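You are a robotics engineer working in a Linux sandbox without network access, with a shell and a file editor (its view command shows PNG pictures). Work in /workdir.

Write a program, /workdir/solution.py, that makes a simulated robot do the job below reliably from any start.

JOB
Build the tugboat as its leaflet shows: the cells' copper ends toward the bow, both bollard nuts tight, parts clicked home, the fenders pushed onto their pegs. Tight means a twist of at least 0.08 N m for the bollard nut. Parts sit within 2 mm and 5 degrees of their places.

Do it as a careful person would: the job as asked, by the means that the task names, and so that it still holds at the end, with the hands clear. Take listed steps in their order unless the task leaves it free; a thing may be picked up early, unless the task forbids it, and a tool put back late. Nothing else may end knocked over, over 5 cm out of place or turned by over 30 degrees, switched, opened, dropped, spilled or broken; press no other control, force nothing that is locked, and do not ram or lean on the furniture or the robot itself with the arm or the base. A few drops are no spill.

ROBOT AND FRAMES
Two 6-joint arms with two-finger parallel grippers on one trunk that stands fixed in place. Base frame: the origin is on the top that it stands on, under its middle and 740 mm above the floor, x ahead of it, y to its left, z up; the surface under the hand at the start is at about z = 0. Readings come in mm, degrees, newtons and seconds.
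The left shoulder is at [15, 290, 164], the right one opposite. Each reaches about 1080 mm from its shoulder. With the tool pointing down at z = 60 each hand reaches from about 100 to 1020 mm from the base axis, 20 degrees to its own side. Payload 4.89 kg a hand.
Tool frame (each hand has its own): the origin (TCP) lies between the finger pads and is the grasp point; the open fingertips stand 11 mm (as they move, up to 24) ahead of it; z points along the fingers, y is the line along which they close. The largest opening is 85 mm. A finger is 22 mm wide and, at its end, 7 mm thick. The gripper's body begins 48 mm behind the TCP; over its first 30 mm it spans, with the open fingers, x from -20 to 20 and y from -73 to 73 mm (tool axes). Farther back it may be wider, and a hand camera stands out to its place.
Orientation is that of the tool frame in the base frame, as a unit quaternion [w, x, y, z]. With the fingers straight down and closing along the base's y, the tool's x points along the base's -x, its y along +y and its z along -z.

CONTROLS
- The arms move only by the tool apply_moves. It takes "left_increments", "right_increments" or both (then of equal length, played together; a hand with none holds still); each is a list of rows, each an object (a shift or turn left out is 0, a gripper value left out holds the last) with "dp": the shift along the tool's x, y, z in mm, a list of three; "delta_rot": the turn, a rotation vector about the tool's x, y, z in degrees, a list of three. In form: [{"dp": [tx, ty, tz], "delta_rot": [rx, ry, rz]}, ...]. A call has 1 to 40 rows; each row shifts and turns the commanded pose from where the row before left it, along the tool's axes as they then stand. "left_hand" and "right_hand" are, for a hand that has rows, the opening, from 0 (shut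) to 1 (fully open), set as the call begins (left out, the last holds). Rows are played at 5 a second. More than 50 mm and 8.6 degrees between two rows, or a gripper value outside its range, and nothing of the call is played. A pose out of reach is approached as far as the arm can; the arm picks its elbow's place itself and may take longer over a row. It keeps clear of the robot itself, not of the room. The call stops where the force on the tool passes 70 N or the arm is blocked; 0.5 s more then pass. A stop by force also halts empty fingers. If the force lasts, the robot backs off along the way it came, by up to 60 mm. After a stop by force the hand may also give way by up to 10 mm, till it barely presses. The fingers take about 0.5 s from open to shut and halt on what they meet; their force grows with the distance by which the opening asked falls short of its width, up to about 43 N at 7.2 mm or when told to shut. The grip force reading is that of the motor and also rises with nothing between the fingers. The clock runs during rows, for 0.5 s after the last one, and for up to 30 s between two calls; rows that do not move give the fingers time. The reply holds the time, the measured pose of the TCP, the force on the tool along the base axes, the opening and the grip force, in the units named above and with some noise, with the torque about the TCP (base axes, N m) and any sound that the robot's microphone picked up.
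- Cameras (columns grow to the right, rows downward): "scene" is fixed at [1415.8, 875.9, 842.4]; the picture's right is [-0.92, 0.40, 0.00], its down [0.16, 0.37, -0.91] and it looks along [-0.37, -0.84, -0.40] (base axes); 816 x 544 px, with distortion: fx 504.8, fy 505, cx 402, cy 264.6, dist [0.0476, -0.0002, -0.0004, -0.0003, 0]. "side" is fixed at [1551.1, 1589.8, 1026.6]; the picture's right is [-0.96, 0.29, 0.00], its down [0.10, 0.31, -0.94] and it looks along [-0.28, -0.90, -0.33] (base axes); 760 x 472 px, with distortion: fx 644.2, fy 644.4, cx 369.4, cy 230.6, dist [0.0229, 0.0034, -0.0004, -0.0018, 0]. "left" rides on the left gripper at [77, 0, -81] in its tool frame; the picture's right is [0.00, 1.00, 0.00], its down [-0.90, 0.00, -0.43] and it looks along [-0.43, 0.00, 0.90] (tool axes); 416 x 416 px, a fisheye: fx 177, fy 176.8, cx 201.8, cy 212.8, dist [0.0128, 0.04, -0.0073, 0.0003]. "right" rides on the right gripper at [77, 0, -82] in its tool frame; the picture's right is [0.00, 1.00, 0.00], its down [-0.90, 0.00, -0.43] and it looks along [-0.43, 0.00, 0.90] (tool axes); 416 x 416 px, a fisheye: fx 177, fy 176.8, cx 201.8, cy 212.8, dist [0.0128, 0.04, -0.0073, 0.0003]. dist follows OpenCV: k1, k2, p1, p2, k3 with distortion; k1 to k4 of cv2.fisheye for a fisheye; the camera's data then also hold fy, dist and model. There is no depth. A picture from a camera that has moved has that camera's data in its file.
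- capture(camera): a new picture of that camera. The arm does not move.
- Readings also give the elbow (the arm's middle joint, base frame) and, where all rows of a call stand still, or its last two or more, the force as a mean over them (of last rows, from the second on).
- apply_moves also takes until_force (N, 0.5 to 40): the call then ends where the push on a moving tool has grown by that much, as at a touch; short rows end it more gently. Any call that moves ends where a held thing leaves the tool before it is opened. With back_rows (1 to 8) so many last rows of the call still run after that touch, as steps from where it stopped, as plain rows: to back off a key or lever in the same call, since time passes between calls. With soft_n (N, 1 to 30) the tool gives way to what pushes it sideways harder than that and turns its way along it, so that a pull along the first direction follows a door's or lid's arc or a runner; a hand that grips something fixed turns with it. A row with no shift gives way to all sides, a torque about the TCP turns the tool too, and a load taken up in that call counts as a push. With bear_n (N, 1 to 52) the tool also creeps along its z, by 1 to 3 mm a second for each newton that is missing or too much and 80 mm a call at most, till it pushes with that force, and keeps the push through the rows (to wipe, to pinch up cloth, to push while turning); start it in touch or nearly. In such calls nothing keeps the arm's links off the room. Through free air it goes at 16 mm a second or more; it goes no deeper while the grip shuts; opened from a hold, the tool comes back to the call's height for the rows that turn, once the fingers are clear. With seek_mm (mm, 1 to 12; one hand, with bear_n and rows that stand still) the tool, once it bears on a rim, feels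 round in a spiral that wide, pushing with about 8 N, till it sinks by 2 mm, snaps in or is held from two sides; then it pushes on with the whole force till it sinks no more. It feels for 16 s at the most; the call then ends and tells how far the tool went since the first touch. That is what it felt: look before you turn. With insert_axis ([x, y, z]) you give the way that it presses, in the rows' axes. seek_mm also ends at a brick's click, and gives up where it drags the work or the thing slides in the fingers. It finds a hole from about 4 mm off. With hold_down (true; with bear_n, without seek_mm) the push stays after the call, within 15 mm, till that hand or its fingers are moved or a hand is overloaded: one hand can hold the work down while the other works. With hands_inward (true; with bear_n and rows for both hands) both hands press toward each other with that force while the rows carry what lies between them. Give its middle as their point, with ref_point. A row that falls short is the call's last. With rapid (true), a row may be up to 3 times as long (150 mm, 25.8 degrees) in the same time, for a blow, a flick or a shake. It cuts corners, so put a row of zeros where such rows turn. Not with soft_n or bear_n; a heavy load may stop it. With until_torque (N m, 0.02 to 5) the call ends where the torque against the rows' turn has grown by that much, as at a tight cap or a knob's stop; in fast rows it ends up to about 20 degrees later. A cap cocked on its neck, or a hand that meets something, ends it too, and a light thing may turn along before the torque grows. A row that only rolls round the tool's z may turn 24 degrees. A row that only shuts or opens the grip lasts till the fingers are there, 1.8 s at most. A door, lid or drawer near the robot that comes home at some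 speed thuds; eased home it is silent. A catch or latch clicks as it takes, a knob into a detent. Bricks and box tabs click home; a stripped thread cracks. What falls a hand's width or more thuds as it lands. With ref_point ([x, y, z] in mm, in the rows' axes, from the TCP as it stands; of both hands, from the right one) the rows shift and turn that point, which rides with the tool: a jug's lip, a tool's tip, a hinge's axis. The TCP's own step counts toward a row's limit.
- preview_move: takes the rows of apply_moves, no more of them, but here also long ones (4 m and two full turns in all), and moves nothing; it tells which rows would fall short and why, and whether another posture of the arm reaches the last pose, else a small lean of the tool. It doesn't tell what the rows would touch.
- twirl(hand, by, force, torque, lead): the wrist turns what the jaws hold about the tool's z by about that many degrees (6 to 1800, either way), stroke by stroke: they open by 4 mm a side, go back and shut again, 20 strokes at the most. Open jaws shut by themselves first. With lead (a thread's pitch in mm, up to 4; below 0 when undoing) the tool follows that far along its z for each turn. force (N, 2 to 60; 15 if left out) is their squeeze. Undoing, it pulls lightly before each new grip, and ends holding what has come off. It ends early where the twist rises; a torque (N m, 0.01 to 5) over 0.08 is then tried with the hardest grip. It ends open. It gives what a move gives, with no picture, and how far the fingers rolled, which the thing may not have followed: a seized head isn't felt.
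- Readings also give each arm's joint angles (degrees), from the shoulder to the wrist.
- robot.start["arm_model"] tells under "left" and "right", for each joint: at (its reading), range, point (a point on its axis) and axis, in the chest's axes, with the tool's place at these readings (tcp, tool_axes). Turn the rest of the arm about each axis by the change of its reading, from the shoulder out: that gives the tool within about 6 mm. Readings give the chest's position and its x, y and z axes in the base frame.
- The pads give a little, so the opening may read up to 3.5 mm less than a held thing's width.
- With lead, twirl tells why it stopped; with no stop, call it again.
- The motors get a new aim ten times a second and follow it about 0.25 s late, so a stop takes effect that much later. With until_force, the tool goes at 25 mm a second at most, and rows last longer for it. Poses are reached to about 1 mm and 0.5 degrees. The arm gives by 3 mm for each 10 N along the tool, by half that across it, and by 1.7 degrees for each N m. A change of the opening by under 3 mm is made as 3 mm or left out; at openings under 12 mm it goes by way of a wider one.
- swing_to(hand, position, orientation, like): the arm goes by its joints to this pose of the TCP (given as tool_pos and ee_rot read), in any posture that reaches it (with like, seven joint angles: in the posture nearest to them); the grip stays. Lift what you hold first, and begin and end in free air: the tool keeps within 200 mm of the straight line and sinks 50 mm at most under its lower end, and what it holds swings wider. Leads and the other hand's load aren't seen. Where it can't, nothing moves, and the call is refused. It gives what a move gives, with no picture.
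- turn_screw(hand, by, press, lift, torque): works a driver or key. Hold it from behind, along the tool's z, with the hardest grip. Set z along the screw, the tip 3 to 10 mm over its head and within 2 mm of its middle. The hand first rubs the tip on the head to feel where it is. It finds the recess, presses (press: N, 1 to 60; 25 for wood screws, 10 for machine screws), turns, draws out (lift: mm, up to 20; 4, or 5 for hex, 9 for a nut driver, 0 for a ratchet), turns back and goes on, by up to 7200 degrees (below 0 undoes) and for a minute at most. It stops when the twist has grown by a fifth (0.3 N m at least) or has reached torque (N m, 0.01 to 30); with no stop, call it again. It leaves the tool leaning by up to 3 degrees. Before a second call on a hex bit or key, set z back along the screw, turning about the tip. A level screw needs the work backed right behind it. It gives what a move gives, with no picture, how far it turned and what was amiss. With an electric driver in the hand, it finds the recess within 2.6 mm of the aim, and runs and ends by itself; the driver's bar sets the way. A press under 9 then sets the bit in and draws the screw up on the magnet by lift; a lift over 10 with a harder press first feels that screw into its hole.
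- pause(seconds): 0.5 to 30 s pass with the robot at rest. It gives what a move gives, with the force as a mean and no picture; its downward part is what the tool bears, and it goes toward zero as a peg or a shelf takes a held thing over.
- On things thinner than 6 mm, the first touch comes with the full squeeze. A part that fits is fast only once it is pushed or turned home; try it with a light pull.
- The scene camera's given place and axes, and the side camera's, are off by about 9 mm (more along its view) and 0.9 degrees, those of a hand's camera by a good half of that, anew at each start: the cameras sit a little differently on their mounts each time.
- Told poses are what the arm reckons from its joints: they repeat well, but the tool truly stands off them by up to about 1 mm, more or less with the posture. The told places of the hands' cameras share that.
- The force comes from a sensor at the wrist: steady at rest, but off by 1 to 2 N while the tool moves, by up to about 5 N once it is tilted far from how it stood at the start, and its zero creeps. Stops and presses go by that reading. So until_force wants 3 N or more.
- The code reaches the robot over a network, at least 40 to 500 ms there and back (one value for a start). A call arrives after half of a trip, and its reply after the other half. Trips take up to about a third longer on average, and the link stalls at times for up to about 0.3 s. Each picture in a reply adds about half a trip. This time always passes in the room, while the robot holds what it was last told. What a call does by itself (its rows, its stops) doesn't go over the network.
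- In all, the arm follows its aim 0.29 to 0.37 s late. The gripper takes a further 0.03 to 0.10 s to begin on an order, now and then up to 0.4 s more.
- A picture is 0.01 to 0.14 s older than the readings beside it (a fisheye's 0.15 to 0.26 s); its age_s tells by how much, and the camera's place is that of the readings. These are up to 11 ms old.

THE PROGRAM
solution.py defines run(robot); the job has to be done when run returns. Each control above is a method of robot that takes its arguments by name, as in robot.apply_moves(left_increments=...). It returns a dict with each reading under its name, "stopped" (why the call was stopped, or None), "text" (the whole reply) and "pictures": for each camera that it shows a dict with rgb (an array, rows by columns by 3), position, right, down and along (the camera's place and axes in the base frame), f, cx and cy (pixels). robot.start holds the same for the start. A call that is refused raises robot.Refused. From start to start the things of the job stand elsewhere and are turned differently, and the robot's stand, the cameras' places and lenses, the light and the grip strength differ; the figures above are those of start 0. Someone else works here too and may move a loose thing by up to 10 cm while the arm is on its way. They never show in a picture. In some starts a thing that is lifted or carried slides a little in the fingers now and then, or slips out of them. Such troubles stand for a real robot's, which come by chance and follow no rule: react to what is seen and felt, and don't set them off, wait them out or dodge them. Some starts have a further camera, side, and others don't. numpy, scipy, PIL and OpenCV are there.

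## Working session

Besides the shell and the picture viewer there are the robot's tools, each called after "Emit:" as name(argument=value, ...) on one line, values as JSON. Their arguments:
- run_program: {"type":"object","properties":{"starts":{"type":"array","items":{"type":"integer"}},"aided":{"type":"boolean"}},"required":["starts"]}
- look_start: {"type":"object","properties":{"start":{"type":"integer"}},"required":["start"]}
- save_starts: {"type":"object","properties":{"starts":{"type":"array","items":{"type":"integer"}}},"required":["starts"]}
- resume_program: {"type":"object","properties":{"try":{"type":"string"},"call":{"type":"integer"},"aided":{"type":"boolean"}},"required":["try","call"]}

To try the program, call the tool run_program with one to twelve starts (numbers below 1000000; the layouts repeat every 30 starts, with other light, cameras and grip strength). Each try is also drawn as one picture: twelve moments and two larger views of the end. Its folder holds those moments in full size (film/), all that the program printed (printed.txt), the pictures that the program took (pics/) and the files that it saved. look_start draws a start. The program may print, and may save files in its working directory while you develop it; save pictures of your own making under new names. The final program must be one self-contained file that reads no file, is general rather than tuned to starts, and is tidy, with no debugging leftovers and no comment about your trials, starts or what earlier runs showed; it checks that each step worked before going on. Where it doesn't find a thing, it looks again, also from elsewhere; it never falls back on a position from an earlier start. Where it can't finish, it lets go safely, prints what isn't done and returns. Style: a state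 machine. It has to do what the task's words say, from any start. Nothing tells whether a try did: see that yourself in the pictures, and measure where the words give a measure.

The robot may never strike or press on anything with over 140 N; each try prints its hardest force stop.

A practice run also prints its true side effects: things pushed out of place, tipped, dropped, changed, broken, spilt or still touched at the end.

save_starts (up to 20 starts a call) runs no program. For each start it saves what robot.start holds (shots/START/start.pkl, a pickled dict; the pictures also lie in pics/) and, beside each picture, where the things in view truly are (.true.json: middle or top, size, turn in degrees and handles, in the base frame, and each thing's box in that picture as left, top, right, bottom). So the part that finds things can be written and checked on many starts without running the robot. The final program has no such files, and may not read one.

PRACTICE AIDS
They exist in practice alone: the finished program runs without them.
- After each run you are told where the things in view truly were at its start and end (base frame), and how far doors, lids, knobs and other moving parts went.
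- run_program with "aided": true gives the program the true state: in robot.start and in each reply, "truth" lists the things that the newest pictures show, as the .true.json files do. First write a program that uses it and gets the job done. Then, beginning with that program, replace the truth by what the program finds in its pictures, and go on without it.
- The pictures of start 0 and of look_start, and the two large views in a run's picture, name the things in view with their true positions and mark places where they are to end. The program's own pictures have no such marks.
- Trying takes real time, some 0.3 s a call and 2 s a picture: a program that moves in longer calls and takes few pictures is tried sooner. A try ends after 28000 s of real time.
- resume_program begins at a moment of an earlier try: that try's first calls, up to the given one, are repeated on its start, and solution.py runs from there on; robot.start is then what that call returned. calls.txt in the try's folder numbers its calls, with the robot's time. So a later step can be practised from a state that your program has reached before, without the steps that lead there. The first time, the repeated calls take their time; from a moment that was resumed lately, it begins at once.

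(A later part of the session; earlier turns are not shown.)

```bash
cd /workdir; cat src/00_head.py src/10_geom.py src/20_kit.py; cat tmp/lib.py dev/hook.py mk.sh tmp/sum.sh
```

```text
"""Build the kit tugboat as its leaflet shows.

The parts are found by fitting their shapes to pictures from the hand cameras. A state machine then
takes each part through look, pick, turn over where needed, seat and check, in the leaflet's order.
Lengths are in mm, angles in degrees, forces in N; poses are 4 x 4 matrices.
"""

import functools
import itertools
from collections import Counter
from dataclasses import dataclass, field

import cv2
import numpy as np
from scipy.optimize import least_squares
from scipy.spatial import ConvexHull
from scipy.spatial.distance import cdist
from scipy.spatial.transform import Rotation

# ---------------------------------------------------------------------------------------------
# Poses and solids
# ---------------------------------------------------------------------------------------------

EX, EY, EZ = np.eye(3)
(MAT, BENCH, WHITE, BLACK, YELLOW, RED, GREEN, COPPER, TAN, STEEL, BLUE, CREAM, GREY, WOOD, ANY,
 NOTHING) = range(16)


def unit(v):
    return v / np.maximum(np.linalg.norm(v, axis=-1, keepdims=True), 1e-12)


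def shift(x=0.0, y=0.0, z=0.0):
    pose = np.eye(4)
    pose[:3, 3] = x, y, z
    return pose


def raised(pose, by):
    return shift(z=by) @ pose


def turn(axis, degrees):
    pose = np.eye(4)
    pose[:3, :3] = Rotation.from_rotvec(np.asarray(axis, float) * degrees, degrees=True).as_matrix()
    return pose


def inverse(pose):
    out = np.eye(4)
    out[:3, :3] = pose[:3, :3].T
    out[:3, 3] = -pose[:3, :3].T @ pose[:3, 3]
    return out


def carry(pose, points):
    return np.asarray(points, float) @ pose[:3, :3].T + pose[:3, 3]


def spin(pose):
    """The rotation vector of a pose, in degrees."""
    return Rotation.from_matrix(pose[:3, :3]).as_rotvec(degrees=True)


def angle(a, b):
    """The angle between two directions."""
    return float(np.degrees(np.arccos(np.clip(unit(a) @ unit(b), -1, 1))))


def nudge(pose, step, about):
    """Shift a pose by step[:3] and turn it by step[3:] about a point, all in the outer frame."""
    return shift(*(about + step[:3])) @ turn(step[3:], 1) @ shift(*-about) @ pose


def heading(v):
    return float(np.degrees(np.arctan2(v[1], v[0])))


def wrap(degrees, period=360.0):
    return (degrees + period / 2) % period - period / 2


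class Solid:
    """A convex piece of one paint. Its lines are the edges that a picture may show."""

    def __init__(self, paint, corners, lines=(), rod=None):
        self.paint, self.lines, self.rod = paint, lines, rod
        self.corners = np.array(corners, float)
        self.hull = ConvexHull(self.corners)
        _, first = np.unique(np.round(self.hull.equations, 3) + 0.0, axis=0, return_index=True)
        self.planes = self.hull.equations[first]

    def moved(self, pose):
        rod = self.rod and (*carry(pose, self.rod[:2]), self.rod[2])
        return Solid(self.paint, carry(pose, self.corners), [carry(pose, l) for l in self.lines], rod)

    def skin(self, spacing):
        """Rows of a point of the surface, its outward normal, the area it stands for, its paint."""
        rows = []
        for plane in self.planes:
            face = self.corners[np.abs(self.corners @ plane[:3] + plane[3]) < 0.05]
            reach = np.linalg.norm(face[1:] - face[0], axis=1)
            u = unit(face[1 + reach.argmin()] - face[0])
            axes = np.array([u, np.cross(plane[:3], u)])
            flat = (face - face[0]) @ axes.T
            sizes = np.ptp(flat, axis=0)
            counts = np.maximum(1, np.round(sizes / spacing))
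            ticks = [lo + (np.arange(n) + 0.5) * size / n for lo, size, n in zip(flat.min(0), sizes, counts)]
            grid = face[0] + np.array(list(itertools.product(*ticks))) @ axes
            grid = grid[(grid @ self.planes[:, :3].T + self.planes[:, 3]).max(1) < 0.05]
            rest = [*plane[:3], np.prod(sizes / counts), self.paint]
            rows.append(np.hstack([grid, np.tile(rest, (len(grid), 1))]))
        return np.concatenate(rows)


def prism(paint, outline, lo, hi, axis=2, smooth=False, rod=None):
    """An outline swept along an axis. A smooth one shows no edges along its sides."""
    ends = [np.insert(np.array(outline, float), axis, level, axis=1) for level in (lo, hi)]
    lines = [np.vstack([end, end[:1]]) for end in ends]
    if not smooth:
        lines += [np.array(pair) for pair in zip(*ends)]
    return Solid(paint, np.vstack(ends), lines, rod)


def circle(middle, radius, sides, phase=0.0):
    steps = np.radians(phase + np.arange(sides) * 360 / sides)
    return np.array(middle, float) + radius * np.column_stack([np.cos(steps), np.sin(steps)])


def box(paint, x, y, z):
    return prism(paint, [(x[0], y[0]), (x[1], y[0]), (x[1], y[1]), (x[0], y[1])], *z)


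def rod(paint, radius, span, middle=(0, 0), axis=2):
    ends = [np.insert(np.array(middle, float), axis, level) for level in span]
    outline = circle(middle, radius * 1.012, 16)
    return prism(paint, outline, *span, axis, smooth=True, rod=(*ends, radius))


def cone(paint, radii, span):
    foot, top = (np.insert(circle((0, 0), radius * 1.012, 16), 2, level, axis=1) for radius, level in zip(radii, span))
    return Solid(paint, np.vstack([foot, top]), [np.vstack([top, top[:1]])])


def both(half):
    return -half, half


def along(line, spacing):
    """Evenly spread points of a polyline and its direction at each."""
    steps = np.diff(line, axis=0)
    marks = np.r_[0, np.cumsum(np.linalg.norm(steps, axis=1))]
    count = max(1, round(marks[-1] / spacing + 0.013))
    at = (np.arange(count) + 0.507) * marks[-1] / count
    leg = np.searchsorted(marks, at) - 1
    share = (at - marks[leg]) / (marks[leg + 1] - marks[leg])
    return line[leg] + steps[leg] * share[:, None], unit(steps[leg])


class Shape:
    """A rigid thing made of solids."""

    def __init__(self, solids, spacing=2.5):
        self.solids, self.spacing = solids, spacing
        self.planes = np.concatenate([s.planes for s in solids])
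        self.starts = np.cumsum([0] + [len(s.planes) for s in solids[:-1]])
        self.paints = np.array([s.paint for s in solids])
        self.corners = np.concatenate([s.corners for s in solids])
        self.middle = (self.corners.min(0) + self.corners.max(0)) / 2
        self.radius = np.linalg.norm(self.corners - self.middle, axis=1).max()
        edges = [along(line, spacing) for s in solids for line in s.lines]
        self.edge_points = np.concatenate([e[0] for e in edges] or [np.zeros((0, 3))])
        self.edge_ways = np.concatenate([e[1] for e in edges] or [np.zeros((0, 3))])
        self.rods = [(*along(np.array(s.rod[:2]), spacing), s.rod[2]) for s in solids if s.rod]

    def distance(self, points):
        """A lower bound on each point's distance from the shape; negative inside."""
        heights = points @ self.planes[:, :3].T + self.planes[:, 3]
        return np.maximum.reduceat(heights, self.starts, axis=1).min(1)

    def faces(self, points):
        """The number of the plane that each point of the surface lies in."""
        heights = points @ self.planes[:, :3].T + self.planes[:, 3]
        owners = np.searchsorted(self.starts, np.arange(len(self.planes)), side="right") - 1
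        inmost = np.maximum.reduceat(heights, self.starts, axis=1).argmin(1)
        return np.where(owners == inmost[:, None], heights, -np.inf).argmax(1)

    def cast(self, eye, rays):
        """How far each ray from the eye goes before it meets the shape, and the paint there."""
        if len(rays) > 1 and len(rays) * len(self.planes) > 3e5:
            halves = [self.cast(eye, half) for half in np.array_split(rays, 2)]
            return tuple(np.concatenate(pair) for pair in zip(*halves))
        heights = (self.planes[:, :3] @ eye + self.planes[:, 3]).astype(np.float32)
        slopes = rays.astype(np.float32) @ self.planes[:, :3].T.astype(np.float32)
        slopes[slopes == 0] = 1e-9
        meets = -heights / slopes
        enter = np.maximum.reduceat(np.where(slopes < 0, meets, -np.inf), self.starts, axis=1)
        leave = np.minimum.reduceat(np.where(slopes > 0, meets, np.inf), self.starts, axis=1)
        enter[(enter > leave) | (leave < 0)] = np.inf
        first = enter.argmin(1)
        depth = enter[np.arange(len(rays)), first]
        return depth, np.where(np.isfinite(depth), self.paints[first], NOTHING)

    def edges(self, eye):
        """Points and directions of all edges, with the limbs of the rods as seen from the eye."""
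        points, ways = [self.edge_points], [self.edge_ways]
        for spine, way, radius in self.rods:
            out = eye - spine[0]
            out = out - way[0] * (out @ way[0])
            lean = radius / max(np.linalg.norm(out), 1e-6)
            if lean < 0.9:
                side = np.cross(way[0], unit(out)) * np.sqrt(1 - lean ** 2)
                points += [spine + radius * (unit(out) * lean + sign * side) for sign in (1, -1)]
                ways += [way, way]
        return np.concatenate(points), np.concatenate(ways)

    def skin(self):
        """The rows of Solid.skin for the outer surface."""
        rows = np.concatenate([s.skin(1.5 * self.spacing) for s in self.solids])
        return rows[self.distance(rows[:, :3] + 0.1 * rows[:, 3:6]) > 0]

    def cloud(self):
        """Points all over the outside, to check for room."""
        return np.concatenate([self.skin[:, :3], self.edge_points, self.corners])


# ---------------------------------------------------------------------------------------------
# The shapes of the hand and the kit. The boat's x points to the bow, its y to port.
# ---------------------------------------------------------------------------------------------

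WIDEST = 85.0
MAT_TOP = 9.0
MAT_HALF = np.array([155.0, 320.0])
DECK_LINE = np.array([
    (-120, 3), (-118.5, 10), (-115.5, 19.7), (-110.5, 29), (-103.5, 36.4), (-94.5, 41.5),
    (-83.5, 45.4), (-69.5, 47.4), (-50, 48), (30, 47.6), (50.5, 44.6), (65.5, 40.5), (80.5, 33.8),
    (95.5, 24.3), (107.5, 13.9), (114, 6.5), (116.5, 1.5)])
FLOOR, RIM, DECK_TOP = 6.0, 42.0, 46.0
STUDS = (94.0, -102.0)
PEGS, PEG_LEVEL, PEG_END = (15.0, -45.0), 27.0, 62.0


def tip_lead(opening):
    """How far the fingertips stand ahead of the TCP at an opening."""
    return np.sqrt(57.5 ** 2 - (opening / 2 - 5.7) ** 2) - 33


@functools.lru_cache(maxsize=None)
def gripper(opening, margin=0.0):
    """The hand in the tool's frame, at a whole number of mm of opening."""
    tip, pad, m = tip_lead(opening), opening / 2, margin
    finger = [(pad - m, tip + m), (pad + 7.5 + m, tip + m), (pad + 11.5 + m, tip - 10),
              (pad + 12 + m, tip - 38), (pad - m, tip - 38)]
    links = [(pad + 1 - m, tip - 38), (pad + 13 + m, tip - 36), (pad + 33 + m, tip - 45),
             (70, -94), (7, -94), (7, -76)]
    solids = [box(BLACK, both(21 + m), both(38 + m), (-104, -48 + m)),
              rod(BLACK, 39 + m, (-205, -96)),
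              box(BLACK, (-55, -28), both(19), (-122, -80))]
    for side in (1, -1):
        solids += [prism(BLACK, np.array(finger) * (side, 1), *both(11 + m), axis=0),
                   prism(BLACK, np.array(links) * (side, 1), *both(20 + m), axis=0)]
    if not margin:
        camera = [(36, -128), (36, -116), (62, -92), (86, -81), (102, -107), (76, -120)]
        solids.append(prism(BLACK, camera, -16, 16, axis=1))
    return Shape(solids, 4.0)


def deck_outline(stern=0.0, bow=0.0, side=0.0):
    """The boat's outline, drawn in by so much at its stern, bow and sides."""
    x, y = np.vstack([DECK_LINE, DECK_LINE[::-1] * (1, -1)]).T
    return np.column_stack([x * (1 - np.where(x < 0, stern, bow) / 120), y * (1 - side / 48)])


def wall(paint, loops, shown):
    """A closed wall through loops of (outline, level); the first so many loops show as edges."""
    loops = [np.insert(outline, 2, level, axis=1) for outline, level in loops]
    pieces = [[loop[[k - 1, k]] for loop in loops] for k in range(len(loops[0]))]
    return [Solid(paint, np.vstack(piece), piece[:shown]) for piece in pieces]


def hull_solids(decked):
    outer, inner, floor = deck_outline(), deck_outline(4, 6, 4), deck_outline(10.6, 10.6, 8.1)
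    solids = [rod(STEEL, 2.5, (RIM, 58), (x, 0)) for x in STUDS]
    solids += [rod(BLUE, 5, span, (x, PEG_LEVEL), axis=1)
               for x in PEGS for span in ((44, PEG_END), (-PEG_END, -44))]
    if decked:
        corners = [np.insert(outer, 2, RIM, axis=1), np.insert(floor, 2, 0, axis=1)]
        return solids + [Solid(BLUE, np.vstack(corners))]
    solids += wall(BLUE, [(outer, RIM), (inner, RIM), (floor, FLOOR + 0.1),
                          ((outer + 2 * floor) / 3, FLOOR)], 3)
    solids += [Solid(BLUE, prism(BLUE, floor, 0, FLOOR).corners)]
    solids += [rod(BLUE, 5, (FLOOR, RIM), (x, 0)) for x in STUDS]
    for x in (34, 66):
        rings = [circle((x, 0), radius, 12) for radius in (10.6, 13.1)]
        solids += wall(BLUE, [(ring, level) for level in (13, FLOOR) for ring in rings], 2)
    solids += [box(BLUE, x, y, (FLOOR, 16.5)) for x, y in (
        ((-83.3, -81), both(13)), ((-55.3, -53), both(13)),
        ((-83.3, -53), (10.7, 13)), ((-83.3, -53), (-13, -10.7)))]
    solids += [box(BLACK, x, both(26), (FLOOR, top))
               for x, top in (((-46.6, -43.9), 22.8), ((-43.9, 7.6), 12.2), ((7.6, 10.7), 22.8))]
    return solids + [box(ANY, (x - 2.4, x + 2.4), (y - 1.5, y + 1.5), (12.2, 18.8))
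                     for x in (-37, 1) for y in (-24, -6, 6, 24)]


def mat_shape():
    """The mat, seen from the middle of its top, with the rests that are fixed on it."""
    solids = [box(MAT, *map(both, MAT_HALF), (-MAT_TOP, 0)),
              box(GREY, (-122, -48), (-276, -176), (0, 4)),
              box(GREY, (5, 75), (-268, -232), (0, 4)),
              rod(GREY, 14, (0, 4), (65, 268)), rod(GREY, 8, (4, 13.5), (65, 268)),
              rod(ANY, 3.5, (4, 13.6), (65, 268)),
              box(GREY, (84, 96), both(51), (0, 3))]
    solids += [box(GREY, x, (-276, -176), (4, 10)) for x in ((-122, -115.5), (-102.5, -67.5), (-54.5, -48))]
    solids += [Solid(GREY, box(GREY, (-122, -48), y, (4, 10)).corners)
               for y in ((-276, -270.5), (-241.5, -210.5), (-181.5, -176))]
    solids += [box(GREY, (x - 1.3, x + 1.3), (-268, -232), (4, 6.5)) for x in (9, 26, 54, 71)]
    solids += [box(GREY, (60, 120), (y - 4, y + 4), (0, 10)) for y in (-55, 55)]
    return Shape(solids, 5.0)


def octagon(a, b, cut):
    quarter = np.array([(a, b - cut), (a - cut, b)])
    half = np.vstack([quarter, quarter[::-1] * (-1, 1)])
    return np.vstack([half, -half])


@dataclass(eq=False)
class Kind:
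    """A sort of part.

    Its z is up on the boat; a round one is the same all round that axis. `downs` are the directions
    of its frame that may point down where it lies. A grip is a point between the fingers, the axis
    along which they close and the width there. `twins` are the turns that leave it the same.
    """
    name: str
    shape: Shape
    downs: list
< truncated lines 340-372 >
...))] + [rod(ANY, 3, (-0.1, 4.1), (x, 0)) for x in STUDS], 3.5),
    [UPRIGHT], [((-2, 0, 12), EY, 48)])
NUT = Kind("nut", Shape([cone(BLACK, (9.05, 8), (7, 8.3)), rod(BLACK, 9.05, (-3.8, 7)), rod(BLACK, 6.6, (-8.4, -3.8)),
                         rod(ANY, 2.5, (-8.5, -4))], 2.0),
           [UPRIGHT, UPENDED, (1, 0, -0.05)], [(3 * EZ, EY, 19), (-EZ, EY, 19), (0 * EZ, EZ, 17)], True)
WINCH = Kind("winch", Shape([
    box(GREEN, both(10), both(15), (-12.5, -4)), rod(TAN, 6.4, both(12), (0, 4), axis=1),
    box(GREEN, both(8.7), (12, 15), (-4, 12.5)), box(GREEN, both(8.7), (-15, -12), (-4, 12.5)),
    box(ANY, both(6.5), both(8.5), (-12.6, -12))], 2.0),
    [UPRIGHT, (1, 0, 0.07), UPENDED, (0, 1, 0)], [(0 * EZ, EY, 30), (-7 * EZ, EX, 20)], twins=(ABOUT,))
CABIN = Kind("cabin", Shape([
    box(WHITE, both(42), both(28), (-20, 10)), box(WHITE, (4, 34), both(17), (10, 15)),
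    rod(WHITE, 7.5, (10, 20), (-25, 0))]
    + [rod(BLACK, 5, both(28.2), (x, -1.5), axis=1) for x in (-24, 0, 24)], 3.0),
    [UPRIGHT, (0, 1, 0), (0, -1, 0)], [(0 * EZ, EY, 56)])
STACK = Kind("smokestack", Shape([rod(YELLOW, 13, (-22, 16)), rod(YELLOW, 7.6, (16, 22)), rod(ANY, 8, (-22.1, -20))]),
             [UPRIGHT, (1, 0, 0)], [(0 * EZ, EY, 26), (8 * EZ, EY, 26), (0 * EZ, EZ, 44)], True)
WHEELHOUSE = Kind("wheelhouse", Shape([
    box(WHITE, both(19), both(21), (-17, 13)), box(WHITE, both(10), both(10), (13, 17)),
    box(BLACK, (-4, 14), both(21.2), (-1.5, 10.5))]
    + [box(BLACK, (18, 19.2), (y - 4.8, y + 4.8), (-1.5, 10.5)) for y in (-12, 0, 12)]),
    [UPRIGHT, (0, 1, 0), (0, -1, 0), (1, 0, 0), (-1, 0, 0)], [(2 * EZ, EY, 42), (2 * EZ, EX, 38)])
RING = Kind("stack ring", Shape([rod(BLACK, 13.3, both(5.5)), rod(ANY, 8, both(5.6))], 2.0),
            [UPRIGHT, (1, 0, 0)], [(2 * EZ, EY, 27)], True, (OVER,))
ROOF = Kind("roof", Shape([box(RED, both(23.8), both(23.8), (0, 9)), rod(RED, 6.1, (9, 17)),
                           rod(ANY, 3.3, (9, 17.1))]),
            [UPRIGHT, (0.45, 0, 1)], [(7 * EZ, EY, 48)], twins=tuple(turn(EZ, 90 * k) for k in (1, 2, 3)))
MAST = Kind("mast", Shape([rod(WHITE, 3, (-33, -7)), rod(YELLOW, 7, both(7)), rod(WHITE, 2, (7, 22.8))], 2.0),
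            [(1, 0, -0.15), (1, 0, 0)], [(0 * EZ, EY, 14), (-5 * EZ, EZ, 56)], True)
FENDER = Kind("fender", Shape([rod(BLACK, 13.9, both(3.5)), rod(ANY, 5.4, both(5.5))]
                             + [cone(BLACK, (13.9, 11), (3.5 * side, 5.4 * side)) for side in (1, -1)], 2.0),
              [(1, 0, 0), UPRIGHT], [(0 * EZ, EY, 28)], True, (OVER,))
ALIKE = ((DECK,), (CABIN,), (ROOF,), (STACK,), (WHEELHOUSE,), (CELL, WINCH), (MAST,),
         (FENDER, RING, NUT, MOTOR, SLUG))
RACK = [shift(x, y, 18) @ turn(EY, 90) for x in (-109, -61) for y in (-256, -196)]


@dataclass(eq=False)
class Seat:
    """A place on the boat: how deep the part goes in, how far the tool may lean, which way it goes."""
    name: str
    kind: Kind
    pose: np.ndarray
    entry: float
    lean: float = 10.0
    way: np.ndarray = field(default_factory=lambda: -EZ)


SEATS = [
    Seat("forward slug", SLUG, shift(66, 0, 17), 7),
    Seat("aft slug", SLUG, shift(34, 0, 17), 7),
    Seat("port cell", CELL, shift(-18.5, 15, 19) @ turn(EY, 90), 11),
    Seat("starboard cell", CELL, shift(-18.5, -15, 19) @ turn(EY, 90), 11),
    Seat("motor", MOTOR, shift(-74, 0, 19.7), 5),
    Seat("deck", DECK, shift(0, 0, RIM), 16),
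    *(Seat(f"{end} nut", NUT, shift(x, 0, 54.5), 11, 3) for end, x in zip(("bow", "stern"), STUDS)),
    Seat("winch", WINCH, shift(-58, 0, 58.5), 4),
    Seat("cabin", CABIN, shift(12, 0, 66), 10),
    Seat("smokestack", STACK, shift(-13, 0, 98), 10),
    Seat("wheelhouse", WHEELHOUSE, shift(31, 0, 93), 5),
    Seat("stack ring", RING, shift(-13, 0, 119.5), 6),
    Seat("roof", ROOF, shift(31, 0, 106), 4),
    Seat("mast", MAST, shift(31, 0, 148.5), 8, 55),
    *(Seat(f"{end} {side} fender", FENDER, shift(x, sign * 53.5, PEG_LEVEL) @ turn(EX, 90), 14, 30, -sign * EY)
      for side, sign in (("starboard", -1), ("port", 1)) for end, x in zip(("forward", "aft"), PEGS))]


def boat_with(seats):
    """The boat with these seats filled."""
    decked = any(seat.kind is DECK for seat in seats)
    shown = [seat for seat in seats if not (decked and seat.kind in (SLUG, CELL, MOTOR))]
    parts = [solid.moved(seat.pose) for seat in shown for solid in seat.kind.shape.solids]
    return Kind("boat", Shape(hull_solids(decked) + parts, 3.0), [UPRIGHT])
import sys,pickle,glob,os,time
SRC=sorted(glob.glob('/workdir/src/*.py'))
exec(compile(''.join(open(f).read() for f in SRC),'solution','exec'))
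from PIL import Image
np.set_printoptions(suppress=True,precision=2,linewidth=160)
def sheet(ims,cols,path):
    ims=list(ims)
    while len(ims)%cols: ims.append(np.zeros_like(ims[0]))
    Image.fromarray(np.vstack([np.hstack(ims[i:i+cols]) for i in range(0,len(ims),cols)])).save(path)
def load(pat,cam):
    V=[]
    for f in sorted(glob.glob(pat)):
        p=pickle.load(open(f,'rb'));T=shift(*p['tool'][0]);T[:3,:3]=p['tool'][1]
        v=View(p,cam,T,p['width']);v.name=f;v.truth=p.get('truth');V.append(v)
    return V
def crop(v,Tg,span,n,items=(),g=1.0,text=None):
    Tg=np.array(Tg,float);a=unit(Tg-v.eye);r=v.pose[:3,0]-a*(a@v.pose[:3,0])
    r=unit(r);d=np.cross(a,r);s=span/n
    jj,ii=np.meshgrid(np.arange(n)-n/2,np.arange(n)-n/2)
    uv=v.pixels(Tg+jj[...,None]*r*s+ii[...,None]*d*s).astype(np.float32)
    im=cv2.remap(v.rgb,uv,None,cv2.INTER_CUBIC);im=(255*(im/255)**g).astype(np.uint8).copy()
    for sh,T in items:
        o=Outline(sh,T,v);W=o.points-v.eye
        W=W*((np.linalg.norm(Tg-v.eye))/(W@a))[:,None]+v.eye-Tg
        for (x,y),c in zip(np.column_stack([W@r,W@d])/s+n/2,o.contrast):
            if abs(x)<3000 and abs(y)<3000: cv2.circle(im,(int(x*8),int(y*8)),7,(255,0,255) if c else (0,255,255),-1,cv2.LINE_AA,3)
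    if text: cv2.putText(im,text,(2,12),0,0.42,(255,255,0),1,cv2.LINE_AA)
    return im
def overlay(v,items,k=2):
    im=cv2.resize(v.rgb,None,fx=k,fy=k,interpolation=cv2.INTER_CUBIC)
    for sh,T in items:
        o=Outline(sh,T,v)
        for (x,y),c in zip((o.uv+.5)*k-.5,o.contrast): cv2.circle(im,(int(x*8),int(y*8)),5,(255,0,255) if c else (0,255,255),-1,cv2.LINE_AA,3)
    return im
def named(truth,n): return [t for t in truth if n in t['name']]
def run_views(d,pat='*'):
    fs=sorted(glob.glob(f'runs/{d}/v*.pkl'));cam={}
    for h in 'lr':
        g=[f for f in fs if os.path.basename(f)[5]==h]
        if g: st=pickle.load(open(g[-1],'rb'))['state'];cam[h]=Camera(st['mount'],st['cast'])
    V=[]
    for f in sorted(glob.glob(f'runs/{d}/v{pat}.pkl')):
        v=load(f,cam[os.path.basename(f)[5]])[0];v.state=pickle.load(open(f,'rb'))['state'];v.name=os.path.basename(f)[:-4];V.append(v)
    return V
KN={k.name:k for k in [k for g in ALIKE for k in g]+[WORKMAT,BENCHTOP,LEAFLET]}
class R: start=pickle.load(open('/workdir/shots/0/start.pkl','rb'))
def reorder(st):
    if 'order' in st: SEATS.sort(key=lambda s:st['order'].index(s.name))
def builder(st):
    if isinstance(st,str): st=pickle.load(open(st,'rb'))
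    reorder(st);p=Builder(R);p.todo=SEATS[st['done']:];p.boat=Thing(boat_with(SEATS[:st['done']]),st['boat']);p.fixtures={KN[k]:Thing(KN[k],x) for k,x in st['fix'].items()};p.loose=[Thing(KN[k],x) for k,x in st['loose']];p.fitted=st.get('fitted');return p
def which(p,h,T):
    po=h.posture(T)
    if po is None: return 'no posture'
    b=po[1];g=from_board(carry(inverse(p.fixtures[LEAFLET].pose),b[:,:3]))-b[:,3];k=g.argmin()
    return f'roll {po[0]:.0f} gap {g[k]:.0f} ball {k} {b[k].round()} armgap {p.arm_gap(h,T,0.1):.0f}'

import pickle, time, inspect, os, sys
np.set_printoptions(suppress=True, precision=1, linewidth=200)
_n = [0]; _calls = [0]; _B = [None]; _state = ['']; _truth = {}
KN = {k.name: k for k in [k for g in ALIKE for k in g] + [WORKMAT, BENCHTOP, LEAFLET]}
_tr = open('trace.txt', 'w', buffering=1)
_tally = Counter()
def log(*a): print(*a, file=_tr)
Builder.done = property(lambda self: SEATS.index(self.todo[0]) if self.todo else len(SEATS))
def _dump(self):
    return dict(boat=self.boat and self.boat.pose, fix={k.name: t.pose for k, t in self.fixtures.items()}, loose=[(t.kind.name, t.pose) for t in self.loose], done=self.done, order=[s.name for s in SEATS], fitted=self.fitted,
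                cams={h.name: (h.camera.mount, h.camera.cast) for h in self.hands}, surveys=self.surveys, home=self.leaflet_home)
def _s(self, hand):
    r = self.robot.capture(camera=hand.name); p = r["pictures"][hand.name]; _calls[0] += 1
    q = dict(p); q['tool'] = (hand.pose[:3, 3], hand.pose[:3, :3]); q['width'] = hand.opening; q['truth'] = r.get('truth')
    if q['truth']: _truth['now'] = q['truth']
    q['state'] = dict(_dump(self), mount=hand.camera.mount, cast=hand.camera.cast, load=hand.load and (hand.load.kind.name, hand.load.pose))
    pickle.dump(q, open(f'v{_n[0]:03d}_{hand.name[0]}_{_state[0]}.pkl', 'wb')); _n[0] += 1
    v = View(p, hand.camera, hand.pose, hand.opening); v.truth = q['truth']; return v
Body.snap = _s
_note = Body.note
def _nt(self, r):
    _calls[0] += 1
    x = [k + ' ' + str(v) for k, v in r.items() if 'leant' in k]
    if x: log('   LEANT', x, r['clock'], r['left_tool_pos'], r['right_tool_pos']); _tally['LEANT'] += 1
    self.clock = r['clock']
    try: return _note(self, r)
    finally:
        fs = [f for f in inspect.stack(0)[1:5] if f.function in ('feel', 'bear', 'twirl', 'ease')]
        extra = {k: v for k, v in r.items() if not k.startswith(('left', 'right', 'chest', 'text', 'clock', 'stopped', 'pictures', 'truth', 'hardest', 'stops so'))}
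        if fs or r['stopped'] or extra:
            f = fs[-1] if fs else None; h = f.frame.f_locals['hand'] if f else self.hand or self.left
            what = (f.function + str(f.frame.f_locals.get('force', '')) + ('seek' if 'seek_mm' in f.frame.f_locals.get('options', {}) else '')) if f else 'go'
            e = ''
            if _state[0] in ('insert', 'start_nut', 'tighten') and h is self.hand and h.grasp: e = f'err {(h.pose - self.seated_tool())[:3, 3] @ self.boat.pose[:3, :3]}'
            else: e = f'at {h.pose[:3, 3]}'
            log(f"    {what} {h.name[0]} {e} F{h.force} w{h.opening}", (r['stopped'] or '')[:150].replace('the force on the tool changed by as much as was asked; the commanded pose now lies on the row', 'TOUCH|').split('|')[0].replace('stopped in row', 'row'), extra or '')
Body.note = _nt
_still = Body.still
def _st(self, hand, rows=1, opening=None, **o):
    try: return _still(self, hand, rows, opening, **o)
    finally:
        if opening is not None and _state[0] == 'pick': log(f'    grip {opening} -> w{hand.opening} at {hand.pose[:3, 3]} F{hand.force}')
Body.still = _st
def _true(kind, at):
    c = [t for t in _truth.get('now', []) if t['name'].endswith(kind.name)]
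    return min(c, key=lambda t: np.linalg.norm(t['centre'] - at)) if c else None
def _wrap(name, f):
    def g(self):
        _state[0] = name; t0 = time.process_time(); v0 = _n[0]; done = self.done
        if name == 'choose': pickle.dump(dict(_dump(self), model=self.model), open(f'c{_calls[0]:04d}_{self.done}.st', 'wb'))
        try: nxt = f(self)
        except Exception as e:
            log(f'  {name} TROUBLE {e!r} t{getattr(self, "clock", 0):.0f} v{v0}'); _tally[f'{done}{name}'] += 1; raise
        info = ''
        if name == 'tick_off': return nxt
        if name == 'choose':
            if self.done < len(SEATS): log(f'== {self.done} {self.seat.name} call {_calls[0]} t{getattr(self, "clock", 0):.0f}')
            return nxt
        if name in ('examine', 'hunt') and self.part:
            t = _true(self.part.kind, self.part.middle)
            info = f'{self.part.kind.name} {self.part.middle} up {self.part.pose[2, :3].round(2).tolist()}' + (f" dtrue {t['centre'] - self.part.middle} tilt {t['tilt']}" if t else '')
        if name in ('pick', 'align') and self.hand.load:
            h = self.hand; m = h.load.middle; t = _true(h.load.kind, carry(h.pose, m))
            info = f'{h.name[0]} tilt {slant(h.pose):.0f} yaw {heading(-h.pose[:2, 0]):.0f} load {m} ry {spin(h.load.pose).round(0)}'
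            if name == 'align': info = info.split(' ry')[0] + ' slip %.2f/%.2f %s %s' % self.report + f' boat {self.boat.pose[:2, 3]} {heading(self.boat.pose[:2, 0]):.1f}' + (f" dtrue {(t['centre'] - carry(h.pose, m)) @ h.pose[:3, :3]}" if t else '')
        if name in ('make_room', 'put_leaflet_back', 'calibrate'): L = self.fixtures[LEAFLET].pose; info = f'leaflet {L[:2, 3]} {spin(L)[2]:.1f}'
        if name == 'check':
            s = SEATS[done]; t = _true(s.kind, (self.boat.pose @ s.pose)[:3, 3]); o, a, r = self.report
            info = f'off {o[0]} {r[0]:.2f} free {o[1]} ang {a:.0f} {r[1]:.2f} boat {self.boat.pose[:2, 3]} {heading(self.boat.pose[:2, 0]):.1f}' + (f" true {carry(inverse(self.boat.pose), t['centre']) - carry(s.pose, s.kind.shape.middle)}" if t else '')
        if name not in ('route', 'judge'): log(f'  {name}>{nxt and nxt.__name__} v{v0} cpu{time.process_time() - t0:.0f} {info}')
        return nxt
    g.__name__ = name
    return g
for _k, _f in list(vars(Builder).items()):
    if inspect.isfunction(_f) and list(inspect.signature(_f).parameters) == ['self'] and _k not in ('shortfall', 'note_fixtures', 'slide_needed'): setattr(Builder, _k, _wrap(_k, _f))
_init = Builder.__init__
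def _i(self, robot):
    st = None
    if os.path.exists('/workdir/dev/resume.txt') and robot.start['clock'] > 5:
        f = open('/workdir/dev/resume.txt').read().strip(); st = pickle.load(open(f, 'rb')); robot.start['arm_model'] = st['model']
        _calls[0] = int(os.path.basename(f)[1:5])
    _init(self, robot); self.model = robot.start['arm_model']
    if st:
        self.todo, self.surveys = SEATS[st['done']:], st['surveys']; self.boat = Thing(boat_with(SEATS[:self.done]), st['boat'])
        self.fixtures = {KN[k]: Thing(KN[k], x) for k, x in st['fix'].items()}; self.loose = [Thing(KN[k], x) for k, x in st['loose']]
        for h in self.hands: h.camera.mount, h.camera.cast = st['cams'][h.name]
        self.leaflet_home = st.get('home')
        self.wake = self.resume = self.choose
Builder.__init__ = _i
_run = run
def run(robot):
    _run(robot); import resource; print('troubles', dict(_tally), 'MB', resource.getrusage(resource.RUSAGE_SELF).ru_maxrss // 1024)
#!/bin/bash
cd /workdir; cat src/*.py "$@" > solution.py; python -m pyflakes solution.py 2>/dev/null; python -c "import ast;ast.parse(open('solution.py').read())"
#!/bin/bash
cd /workdir
for d in runs/$1_start${2:-*}; do echo "=== $d $(tail -2 $d/printed.txt | tr '\n' ' ' | cut -c1-200)"; grep -E "^==|TROUBLE|LEANT|^  (lay_down|hunt|make_room|press|regrip|seek_boat|survey|pick>examine|align>lay)|thud|crack" $d/trace.txt | awk '/^==/{if($2!=n){printf "%s[%s]", (k?" ":""), $2; k=0}; n=$2; next} /TROUBLE|LEANT|thud|crack/{printf "\n   %s\n   ", substr($0,1,170); k=1; next} {split($1,a,">"); printf " %s", a[1]; k=1} END{print ""}' | sed -E 's/(\[[0-9]+\])+(\[[0-9]+\])/\2/g'; done
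```

```bash
cd /workdir; sed -n 100,160p src/20_kit.py; cat tmp/t6.py tmp/t9.py tmp/chain.py tmp/full.py tmp/show.py; tail -60 runs/022_start33/trace.txt | cut -c1-220
```

```text
@dataclass(eq=False)
class Kind:
    """A sort of part.

    Its z is up on the boat; a round one is the same all round that axis. `downs` are the directions
    of its frame that may point down where it lies. A grip is a point between the fingers, the axis
    along which they close and the width there. `twins` are the turns that leave it the same.
    """
    name: str
    shape: Shape
    downs: list
    grips: list = ()
    round: bool = False
    twins: tuple = ()

    @property
    def sure(self):
        """The least share of the best possible rating that shows such a part. Bare steel shows poorly."""
        return 0.18 if STEEL in self.shape.paints else 0.33


UPRIGHT, UPENDED = (0, 0, -1), (0, 0, 1)
OVER, ABOUT = turn(EX, 180), turn(EZ, 180)

HULL = Kind("hull", Shape(hull_solids(False), 3.0), [UPRIGHT])
BENCHTOP = Kind("bench", Shape([
    Solid(BENCH, box(BENCH, (-700, 0), both(600), (-2, 0)).corners, [np.array([(0, -600, 0), (0, 600, 0)])]),
    Solid(WOOD, box(WOOD, (0, 200), both(600), (-2, -0.5)).corners)], 12.0), [UPRIGHT])
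WORKMAT = Kind("mat", mat_shape(), [UPRIGHT])
LEAFLET = Kind("leaflet", Shape([prism(WHITE, [(0, 8), (-150.5, 265), (-153.5, 263), (-3, 6)], -210, 210, axis=1)],
                                10.0), [UPRIGHT])
SLUG = Kind("slug", Shape([rod(STEEL, 10, both(11))]), [UPRIGHT, (1, 0, 0)],
            [(0 * EZ, EY, 20), (6 * EZ, EY, 20), (0 * EZ, EZ, 22)], True, (OVER,))
CELL = Kind("cell", Shape([rod(GREEN, 7, (-25, 11)), rod(COPPER, 7, (11, 24)), rod(ANY, 2.5, (24, 25))]),
            [(1, 0, 0)], [(0 * EZ, EY, 14), (0 * EZ, EZ, 50)], True)
MOTOR = Kind("motor", Shape([
    rod(RED, 3.1, (-18, -10), axis=0), rod(ANY, 1, (-10, -6), axis=0),
    prism(STEEL, octagon(10, 8, 2), -6, 13.6, axis=0),
    prism(CREAM, octagon(9.5, 7.5, 1), 13.6, 18, axis=0)], 2.0),
    [UPRIGHT, (0, 1, 0), (1, 0, 0)],
    [((4, 0, 4), EY, 20), ((4, 0, 0), EY, 20), ((0, 0, 0), EX, 36), ((4, 0, 0), EZ, 16)], twins=(OVER,))
DECK = Kind("deck", Shape([
    prism(TAN, deck_outline(), 0, 4, smooth=True), box(TAN, (-26, 50), both(24), (4, 14)),
    box(TAN, (-64, -52), both(8), (4, 8))] + [rod(ANY, 3, (-0.1, 4.1), (x, 0)) for x in STUDS], 3.5),
    [UPRIGHT], [((-2, 0, 12), EY, 48)])
NUT = Kind("nut", Shape([cone(BLACK, (9.05, 8), (7, 8.3)), rod(BLACK, 9.05, (-3.8, 7)), rod(BLACK, 6.6, (-8.4, -3.8)),
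                         rod(ANY, 2.5, (-8.5, -4))], 2.0),
           [UPRIGHT, UPENDED, (1, 0, -0.05)], [(3 * EZ, EY, 19), (-EZ, EY, 19), (0 * EZ, EZ, 17)], True)
WINCH = Kind("winch", Shape([
    box(GREEN, both(10), both(15), (-12.5, -4)), rod(TAN, 6.4, both(12), (0, 4), axis=1),
    box(GREEN, both(8.7), (12, 15), (-4, 12.5)), box(GREEN, both(8.7), (-15, -12), (-4, 12.5)),
    box(ANY, both(6.5), both(8.5), (-12.6, -12))], 2.0),
    [UPRIGHT, (1, 0, 0.07), UPENDED, (0, 1, 0)], [(0 * EZ, EY, 30), (-7 * EZ, EX, 20)], twins=(ABOUT,))
CABIN = Kind("cabin", Shape([
    box(WHITE, both(42), both(28), (-20, 10)), box(WHITE, (4, 34), both(17), (10, 15)),
    rod(WHITE, 7.5, (10, 20), (-25, 0))]
    + [rod(BLACK, 5, both(28.2), (x, -1.5), axis=1) for x in (-24, 0, 24)], 3.0),
    [UPRIGHT, (0, 1, 0), (0, -1, 0)], [(0 * EZ, EY, 56)])
STACK = Kind("smokestack", Shape([rod(YELLOW, 13, (-22, 16)), rod(YELLOW, 7.6, (16, 22)), rod(ANY, 8, (-22.1, -20))]),
exec(open('tmp/lib.py').read())
d,i=sys.argv[1],int(sys.argv[2])
v=run_views(d,f'{i:03d}*')[0];p=builder(v.state)
seat=p.seat
part=[t for t in p.loose if t.kind is seat.kind][0]
print(seat.name,part.middle,part.pose[:3,:3].round(2))
options=grasps(part.kind);poses=guises(part.kind,part.pose);others=p.others(part)
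picks=(leaning(poses,options)+lack(lowest(poses,options)-9)).min(0)+[g.cost for g in options]
for cost,rests in detours(seat):
    f=fall(rests,options)[1].min(0);b=picks+cost+f
    k=np.argsort(b)[:6];print('detour',cost,rests[0][2,:3],b[k],picks[k],f[k])
    for j in k[:3]:
        g=options[j]
        for h in p.hands:
            sp=p.free_spots(h,part.middle,others)
            print('   ',h.name,g.width,g.opening,g.tool[:3,2],p.picking(h,g,part,150)[0],p.laying(h,g,seat,sp,others,150)[0],len(sp))
t=time.time();h,g,pose=p.choose_grasp(part,seat);print(time.time()-t,h.name,g.tool,slant(pose@g.tool))
exec(open('tmp/lib.py').read())
p=builder('runs/021_start6/c0988_14.st');part=[t for t in p.loose if t.kind is MAST][0];L=p.fixtures[LEAFLET].pose
print(part.middle,part.pose[:3,2],L[:3,3],spin(L),carry(inverse(L),part.middle))
for h in p.hands:
  for yaw in (0,90,180,270):
    for lean in (0,15,30):
        T=shift(*part.middle+15*EZ)@turn(EY,lean)@stance((0,0,0),yaw);print(h.name,yaw,lean,which(p,h,T),gap(gripper(68),T,p.others(part),10).round(1))
# offline chain of plans from a saved state: chain.py RUN [first seat] [last seat]
exec(open('tmp/lib.py').read())
def chain(p,tag,last=19,verbose=True):
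    for h in p.hands: h.pose=stance((480,h.side*500,300),0)
    out=[]
    while p.todo and SEATS.index(p.todo[0])<last:
        s=p.seat;c=[t for t in p.loose if t.kind is s.kind];steps=[];t0=time.time();p.shunned=[]
        if c:
            part=min(c,key=lambda part:p.strain(p.handy(part.middle),stance(part.middle,0)))
            for k in range(7):
                try: h,g,pose=p.choose_grasp(part,s)
                except Trouble:
                    by=p.slide_needed()
                    if by and 'slide' not in steps[-1:]: L=p.fixtures[LEAFLET];L.pose=shift(y=by)@L.pose;steps.append('slide');continue
                    steps.append('NOWAY');break
                T=pose@g.tool;p.loose.remove(part);p.hand=h;p.hold(h,Thing(s.kind,inverse(g.tool)),g);h.pose=raised(T,25);h.opening=g.width
                nxt=p.route();steps.append(f'{h.name[0]}{slant(T):.0f}')
                if nxt==p.align:
                    A=p.seated_tool(s.entry+8);steps.append(f'S{slant(A):.0f}')
                    if p.free_way(h,h.pose,raised(A,45),g.width) is None: steps.append('via')
                    break
                c,pose=p.place_to_lay(np.inf,True)
                if pose is None: steps.append('NOLAY');break
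                p.shunned.append((h,pose@g.tool));steps.append(f'L{slant(pose@g.tool):.0f}')
                if p.free_way(h,h.pose,raised(pose@g.tool,20),g.width) is None: steps.append('via')
                part=Thing(s.kind,raised(pose,MAT_TOP-carry(pose,s.kind.shape.corners)[:,2].min()));p.loose.append(part);h.load=None;h.pose=stance((480,h.side*500,300),0)
            else: steps.append('LOOP')
            if part in p.loose: p.loose.remove(part)
            for h in p.hands: h.load=None;h.pose=stance((480,h.side*500,300),0)
        else: steps.append('none')
        if len(steps)!=2 or time.time()-t0>10: out.append(f"{s.name}: {' '.join(steps)} ({time.time()-t0:.0f}s)")
        p.tick_off()
    print(tag,' | '.join(out),flush=True)
if __name__=='__main__':
  first,last=int(sys.argv[1]),int(sys.argv[2])
  for d in sys.argv[3:]:
    f=sorted(glob.glob(f'runs/{d}/c*_{first}.st'))
    if f: chain(builder(f[0]),d,last)
exec(open('tmp/lib.py').read())
d=sys.argv[1];ims=[]
for i in sys.argv[2:]:
    v=run_views(d,f'{int(i):03d}*')[0];st=v.state;reorder(st)
    print(v.name,'boat',st['boat'][:2,3],round(heading(st['boat'][:2,0]),1),'tool',v.tool[:3,3],[(t['centre'],t['yaw']) for t in v.truth or [] if 'deck' in t['name']])
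    im=overlay(v,[(boat_with(SEATS[:st['done']]).shape,st['boat'])] if os.environ.get('O') else [],1);cv2.putText(im,v.name,(2,12),0,0.42,(255,255,0),1,cv2.LINE_AA);ims.append(im)
sheet(ims,min(len(ims),int(os.environ.get('C',4))),'tmp/a.png')
# usage: show.py run span kindname idx...   crops about the nearest truth of that kind (or the believed part), with and without overlay
exec(open('tmp/lib.py').read())
KN={k.name:k for k in [k for g in ALIKE for k in g]+[WORKMAT,BENCHTOP,LEAFLET]}
d,span,kn=sys.argv[1],float(sys.argv[2]),sys.argv[3];ims=[]
for i in sys.argv[4:]:
    v=run_views(d,f'{int(i):03d}*')[0];st=v.state;items=[];reorder(st)
    aim=carry(v.tool,(20,0,50))
    c=[Thing(KN[k],p) for k,p in st['loose'] if kn in k]
    if st['load']: c=[Thing(KN[st['load'][0]],v.tool@st['load'][1])]
    if 'check' in v.name: s=SEATS[st['done']];c=[Thing(s.kind,st['boat']@s.pose)]
    t=min(c,key=lambda t:np.linalg.norm(t.middle-aim))
    tr=[x for x in v.truth or [] if kn in x['name']]
    x=min(tr,key=lambda x:np.linalg.norm(x['centre']-t.middle)) if tr else {}
    print(v.name,{k:x[k] for k in x if k in('centre','yaw','tilt','size')})
    n=int(os.environ.get('N',170));g=float(os.environ.get('G',0.7))
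    ims.append(np.vstack([crop(v,t.middle,span,n,[t.placed] if j else [],g,text=None if j else v.name) for j in range(int(os.environ.get('R',1)))]))
sheet(ims,min(len(ims),int(os.environ.get('C',8))),'tmp/a.png')
  pick TROUBLE Trouble('no way to take the mast') t1721 v193
  recover>choose v193 cpu0 
== 14 mast call 730 t1731
  examine>pick v193 cpu2 mast [454.7 321.1   7.1] up [-1.0, -0.0, -0.0]
  pick TROUBLE Trouble('no way to take the mast') t1740 v196
  recover>choose v196 cpu0 
== 14 mast call 737 t1751
  examine>pick v196 cpu2 mast [454.9 321.1   7.1] up [-1.0, -0.0, -0.0]
  pick TROUBLE Trouble('no way to take the mast') t1760 v199
  recover>choose v199 cpu0 
== 14 mast call 744 t1771
  examine>pick v199 cpu2 mast [454.7 321.    7.1] up [-1.0, -0.0, -0.0]
  pick TROUBLE Trouble('no way to take the mast') t1779 v202
  recover>choose v202 cpu0 
== 14 mast call 751 t1790
  examine>pick v202 cpu2 mast [454.7 321.1   7.1] up [-1.0, -0.0, -0.0]
  pick TROUBLE Trouble('no way to take the mast') t1799 v205
  recover>choose v205 cpu0 
== 14 mast call 758 t1809
  examine>pick v205 cpu2 mast [454.7 321.    7.1] up [-1.0, -0.0, -0.0]
  pick TROUBLE Trouble('no way to take the mast') t1818 v208
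  recover>choose v208 cpu0 
== 14 mast call 765 t1828
  examine>pick v208 cpu2 mast [454.6 321.1   7.1] up [-1.0, -0.0, -0.0]
  pick TROUBLE Trouble('no way to take the mast') t1837 v211
  recover>choose v211 cpu0 
== 14 mast call 772 t1847
  examine>pick v211 cpu2 mast [454.9 321.    7.1] up [-1.0, -0.0, -0.0]
  pick TROUBLE Trouble('no way to take the mast') t1856 v214
  recover>choose v214 cpu0 
== 14 mast call 779 t1866
  examine>pick v214 cpu2 mast [454.7 320.9   7.1] up [-1.0, 0.0, -0.0]
  pick TROUBLE Trouble('no way to take the mast') t1875 v217
  recover>choose v217 cpu0 
== 14 mast call 786 t1886
  examine>pick v217 cpu2 mast [454.8 320.9   7.1] up [-1.0, -0.0, -0.0]
  pick TROUBLE Trouble('no way to take the mast') t1895 v220
  recover>choose v220 cpu0 
== 14 mast call 793 t1906
  examine>pick v220 cpu2 mast [454.9 321.1   7.1] up [-1.0, -0.0, -0.0]
  pick TROUBLE Trouble('no way to take the mast') t1915 v223
  recover>choose v223 cpu0 
== 14 mast call 800 t1925
  examine>pick v223 cpu2 mast [454.4 321.2   7.1] up [-1.0, -0.0, -0.0]
  pick TROUBLE Trouble('no way to take the mast') t1934 v226
  recover>choose v226 cpu0 
== 14 mast call 807 t1945
  examine>pick v226 cpu2 mast [454.7 321.1   7.1] up [-1.0, -0.0, 0.0]
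  pick TROUBLE Trouble('no way to take the mast') t1954 v229
  recover>choose v229 cpu0 
== 14 mast call 814 t1964
  examine>pick v229 cpu2 mast [454.8 320.8   7.1] up [-1.0, -0.0, -0.0]
  pick TROUBLE Trouble('no way to take the mast') t1973 v232
  recover>choose v232 cpu0 
== 14 mast call 821 t1983
  examine>pick v232 cpu2 mast [454.7 321.2   7.1] up [-1.0, -0.0, -0.0]
  pick TROUBLE Trouble('no way to take the mast') t1992 v235
  set_down>None v235 cpu0 
  put_leaflet_back>None v235 cpu0 leaflet [308.4 -56.7] 5.7
  withdraw>None v235 cpu0 
```

```bash
cd /workdir; export OMP_NUM_THREADS=1 OPENBLAS_NUM_THREADS=1; grep -n "== 14" runs/022_start33/trace.txt | head -3; grep -B3 -A12 -m1 "== 14" runs/022_start33/trace.txt | cut -c1-200; ls runs/022_start33/*.st | tail -20; timeout 100 python tmp/full.py 022_start33 187 188 189
```

```text
223:== 14 mast call 709 t1670
227:== 14 mast call 716 t1692
231:== 14 mast call 723 t1712
    ease l err [-0.6 -0.3  0. ] F[ 0.9 -4.4  4.2] w47.9  
  insert>check v182 cpu0 
  check>judge v182 cpu2 off [ 0.1 -0.2 -0.7] 0.91 free [ 0.5 -0.4 -0.9] ang 1 0.90 boat [464.5  -7.6] 89.0
== 14 mast call 709 t1670
  examine>pick v184 cpu2 mast [454.6 321.    7.1] up [-1.0, -0.0, -0.0]
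  pick TROUBLE Trouble('no way to take the mast') t1682 v187
  recover>choose v187 cpu0 
== 14 mast call 716 t1692
  examine>pick v187 cpu2 mast [454.6 321.1   7.1] up [-1.0, -0.0, -0.0]
  pick TROUBLE Trouble('no way to take the mast') t1701 v190
  recover>choose v190 cpu0 
== 14 mast call 723 t1712
  examine>pick v190 cpu2 mast [454.9 320.9   7.1] up [-1.0, -0.0, -0.0]
  pick TROUBLE Trouble('no way to take the mast') t1721 v193
  recover>choose v193 cpu0 
== 14 mast call 730 t1731
runs/022_start33/c0610_11.st
runs/022_start33/c0643_12.st
runs/022_start33/c0677_13.st
runs/022_start33/c0709_14.st
runs/022_start33/c0716_14.st
runs/022_start33/c0723_14.st
runs/022_start33/c0730_14.st
runs/022_start33/c0737_14.st
runs/022_start33/c0744_14.st
runs/022_start33/c0751_14.st
runs/022_start33/c0758_14.st
runs/022_start33/c0765_14.st
runs/022_start33/c0772_14.st
runs/022_start33/c0779_14.st
runs/022_start33/c0786_14.st
runs/022_start33/c0793_14.st
runs/022_start33/c0800_14.st
runs/022_start33/c0807_14.st
runs/022_start33/c0814_14.st
runs/022_start33/c0821_14.st
v187_l_examine boat [464.5   -7.56] 89.0 tool [452.5 335.7  58.5] [([464.0, -9.0, 58.0], 89.0)]
v188_l_examine boat [464.5   -7.56] 89.0 tool [468.6 321.6  58.8] [([464.0, -9.0, 58.0], 89.0)]
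v189_l_examine boat [464.5   -7.56] 89.0 tool [451.7 305.9  58.1] [([464.0, -9.0, 58.0], 89.0)]
```

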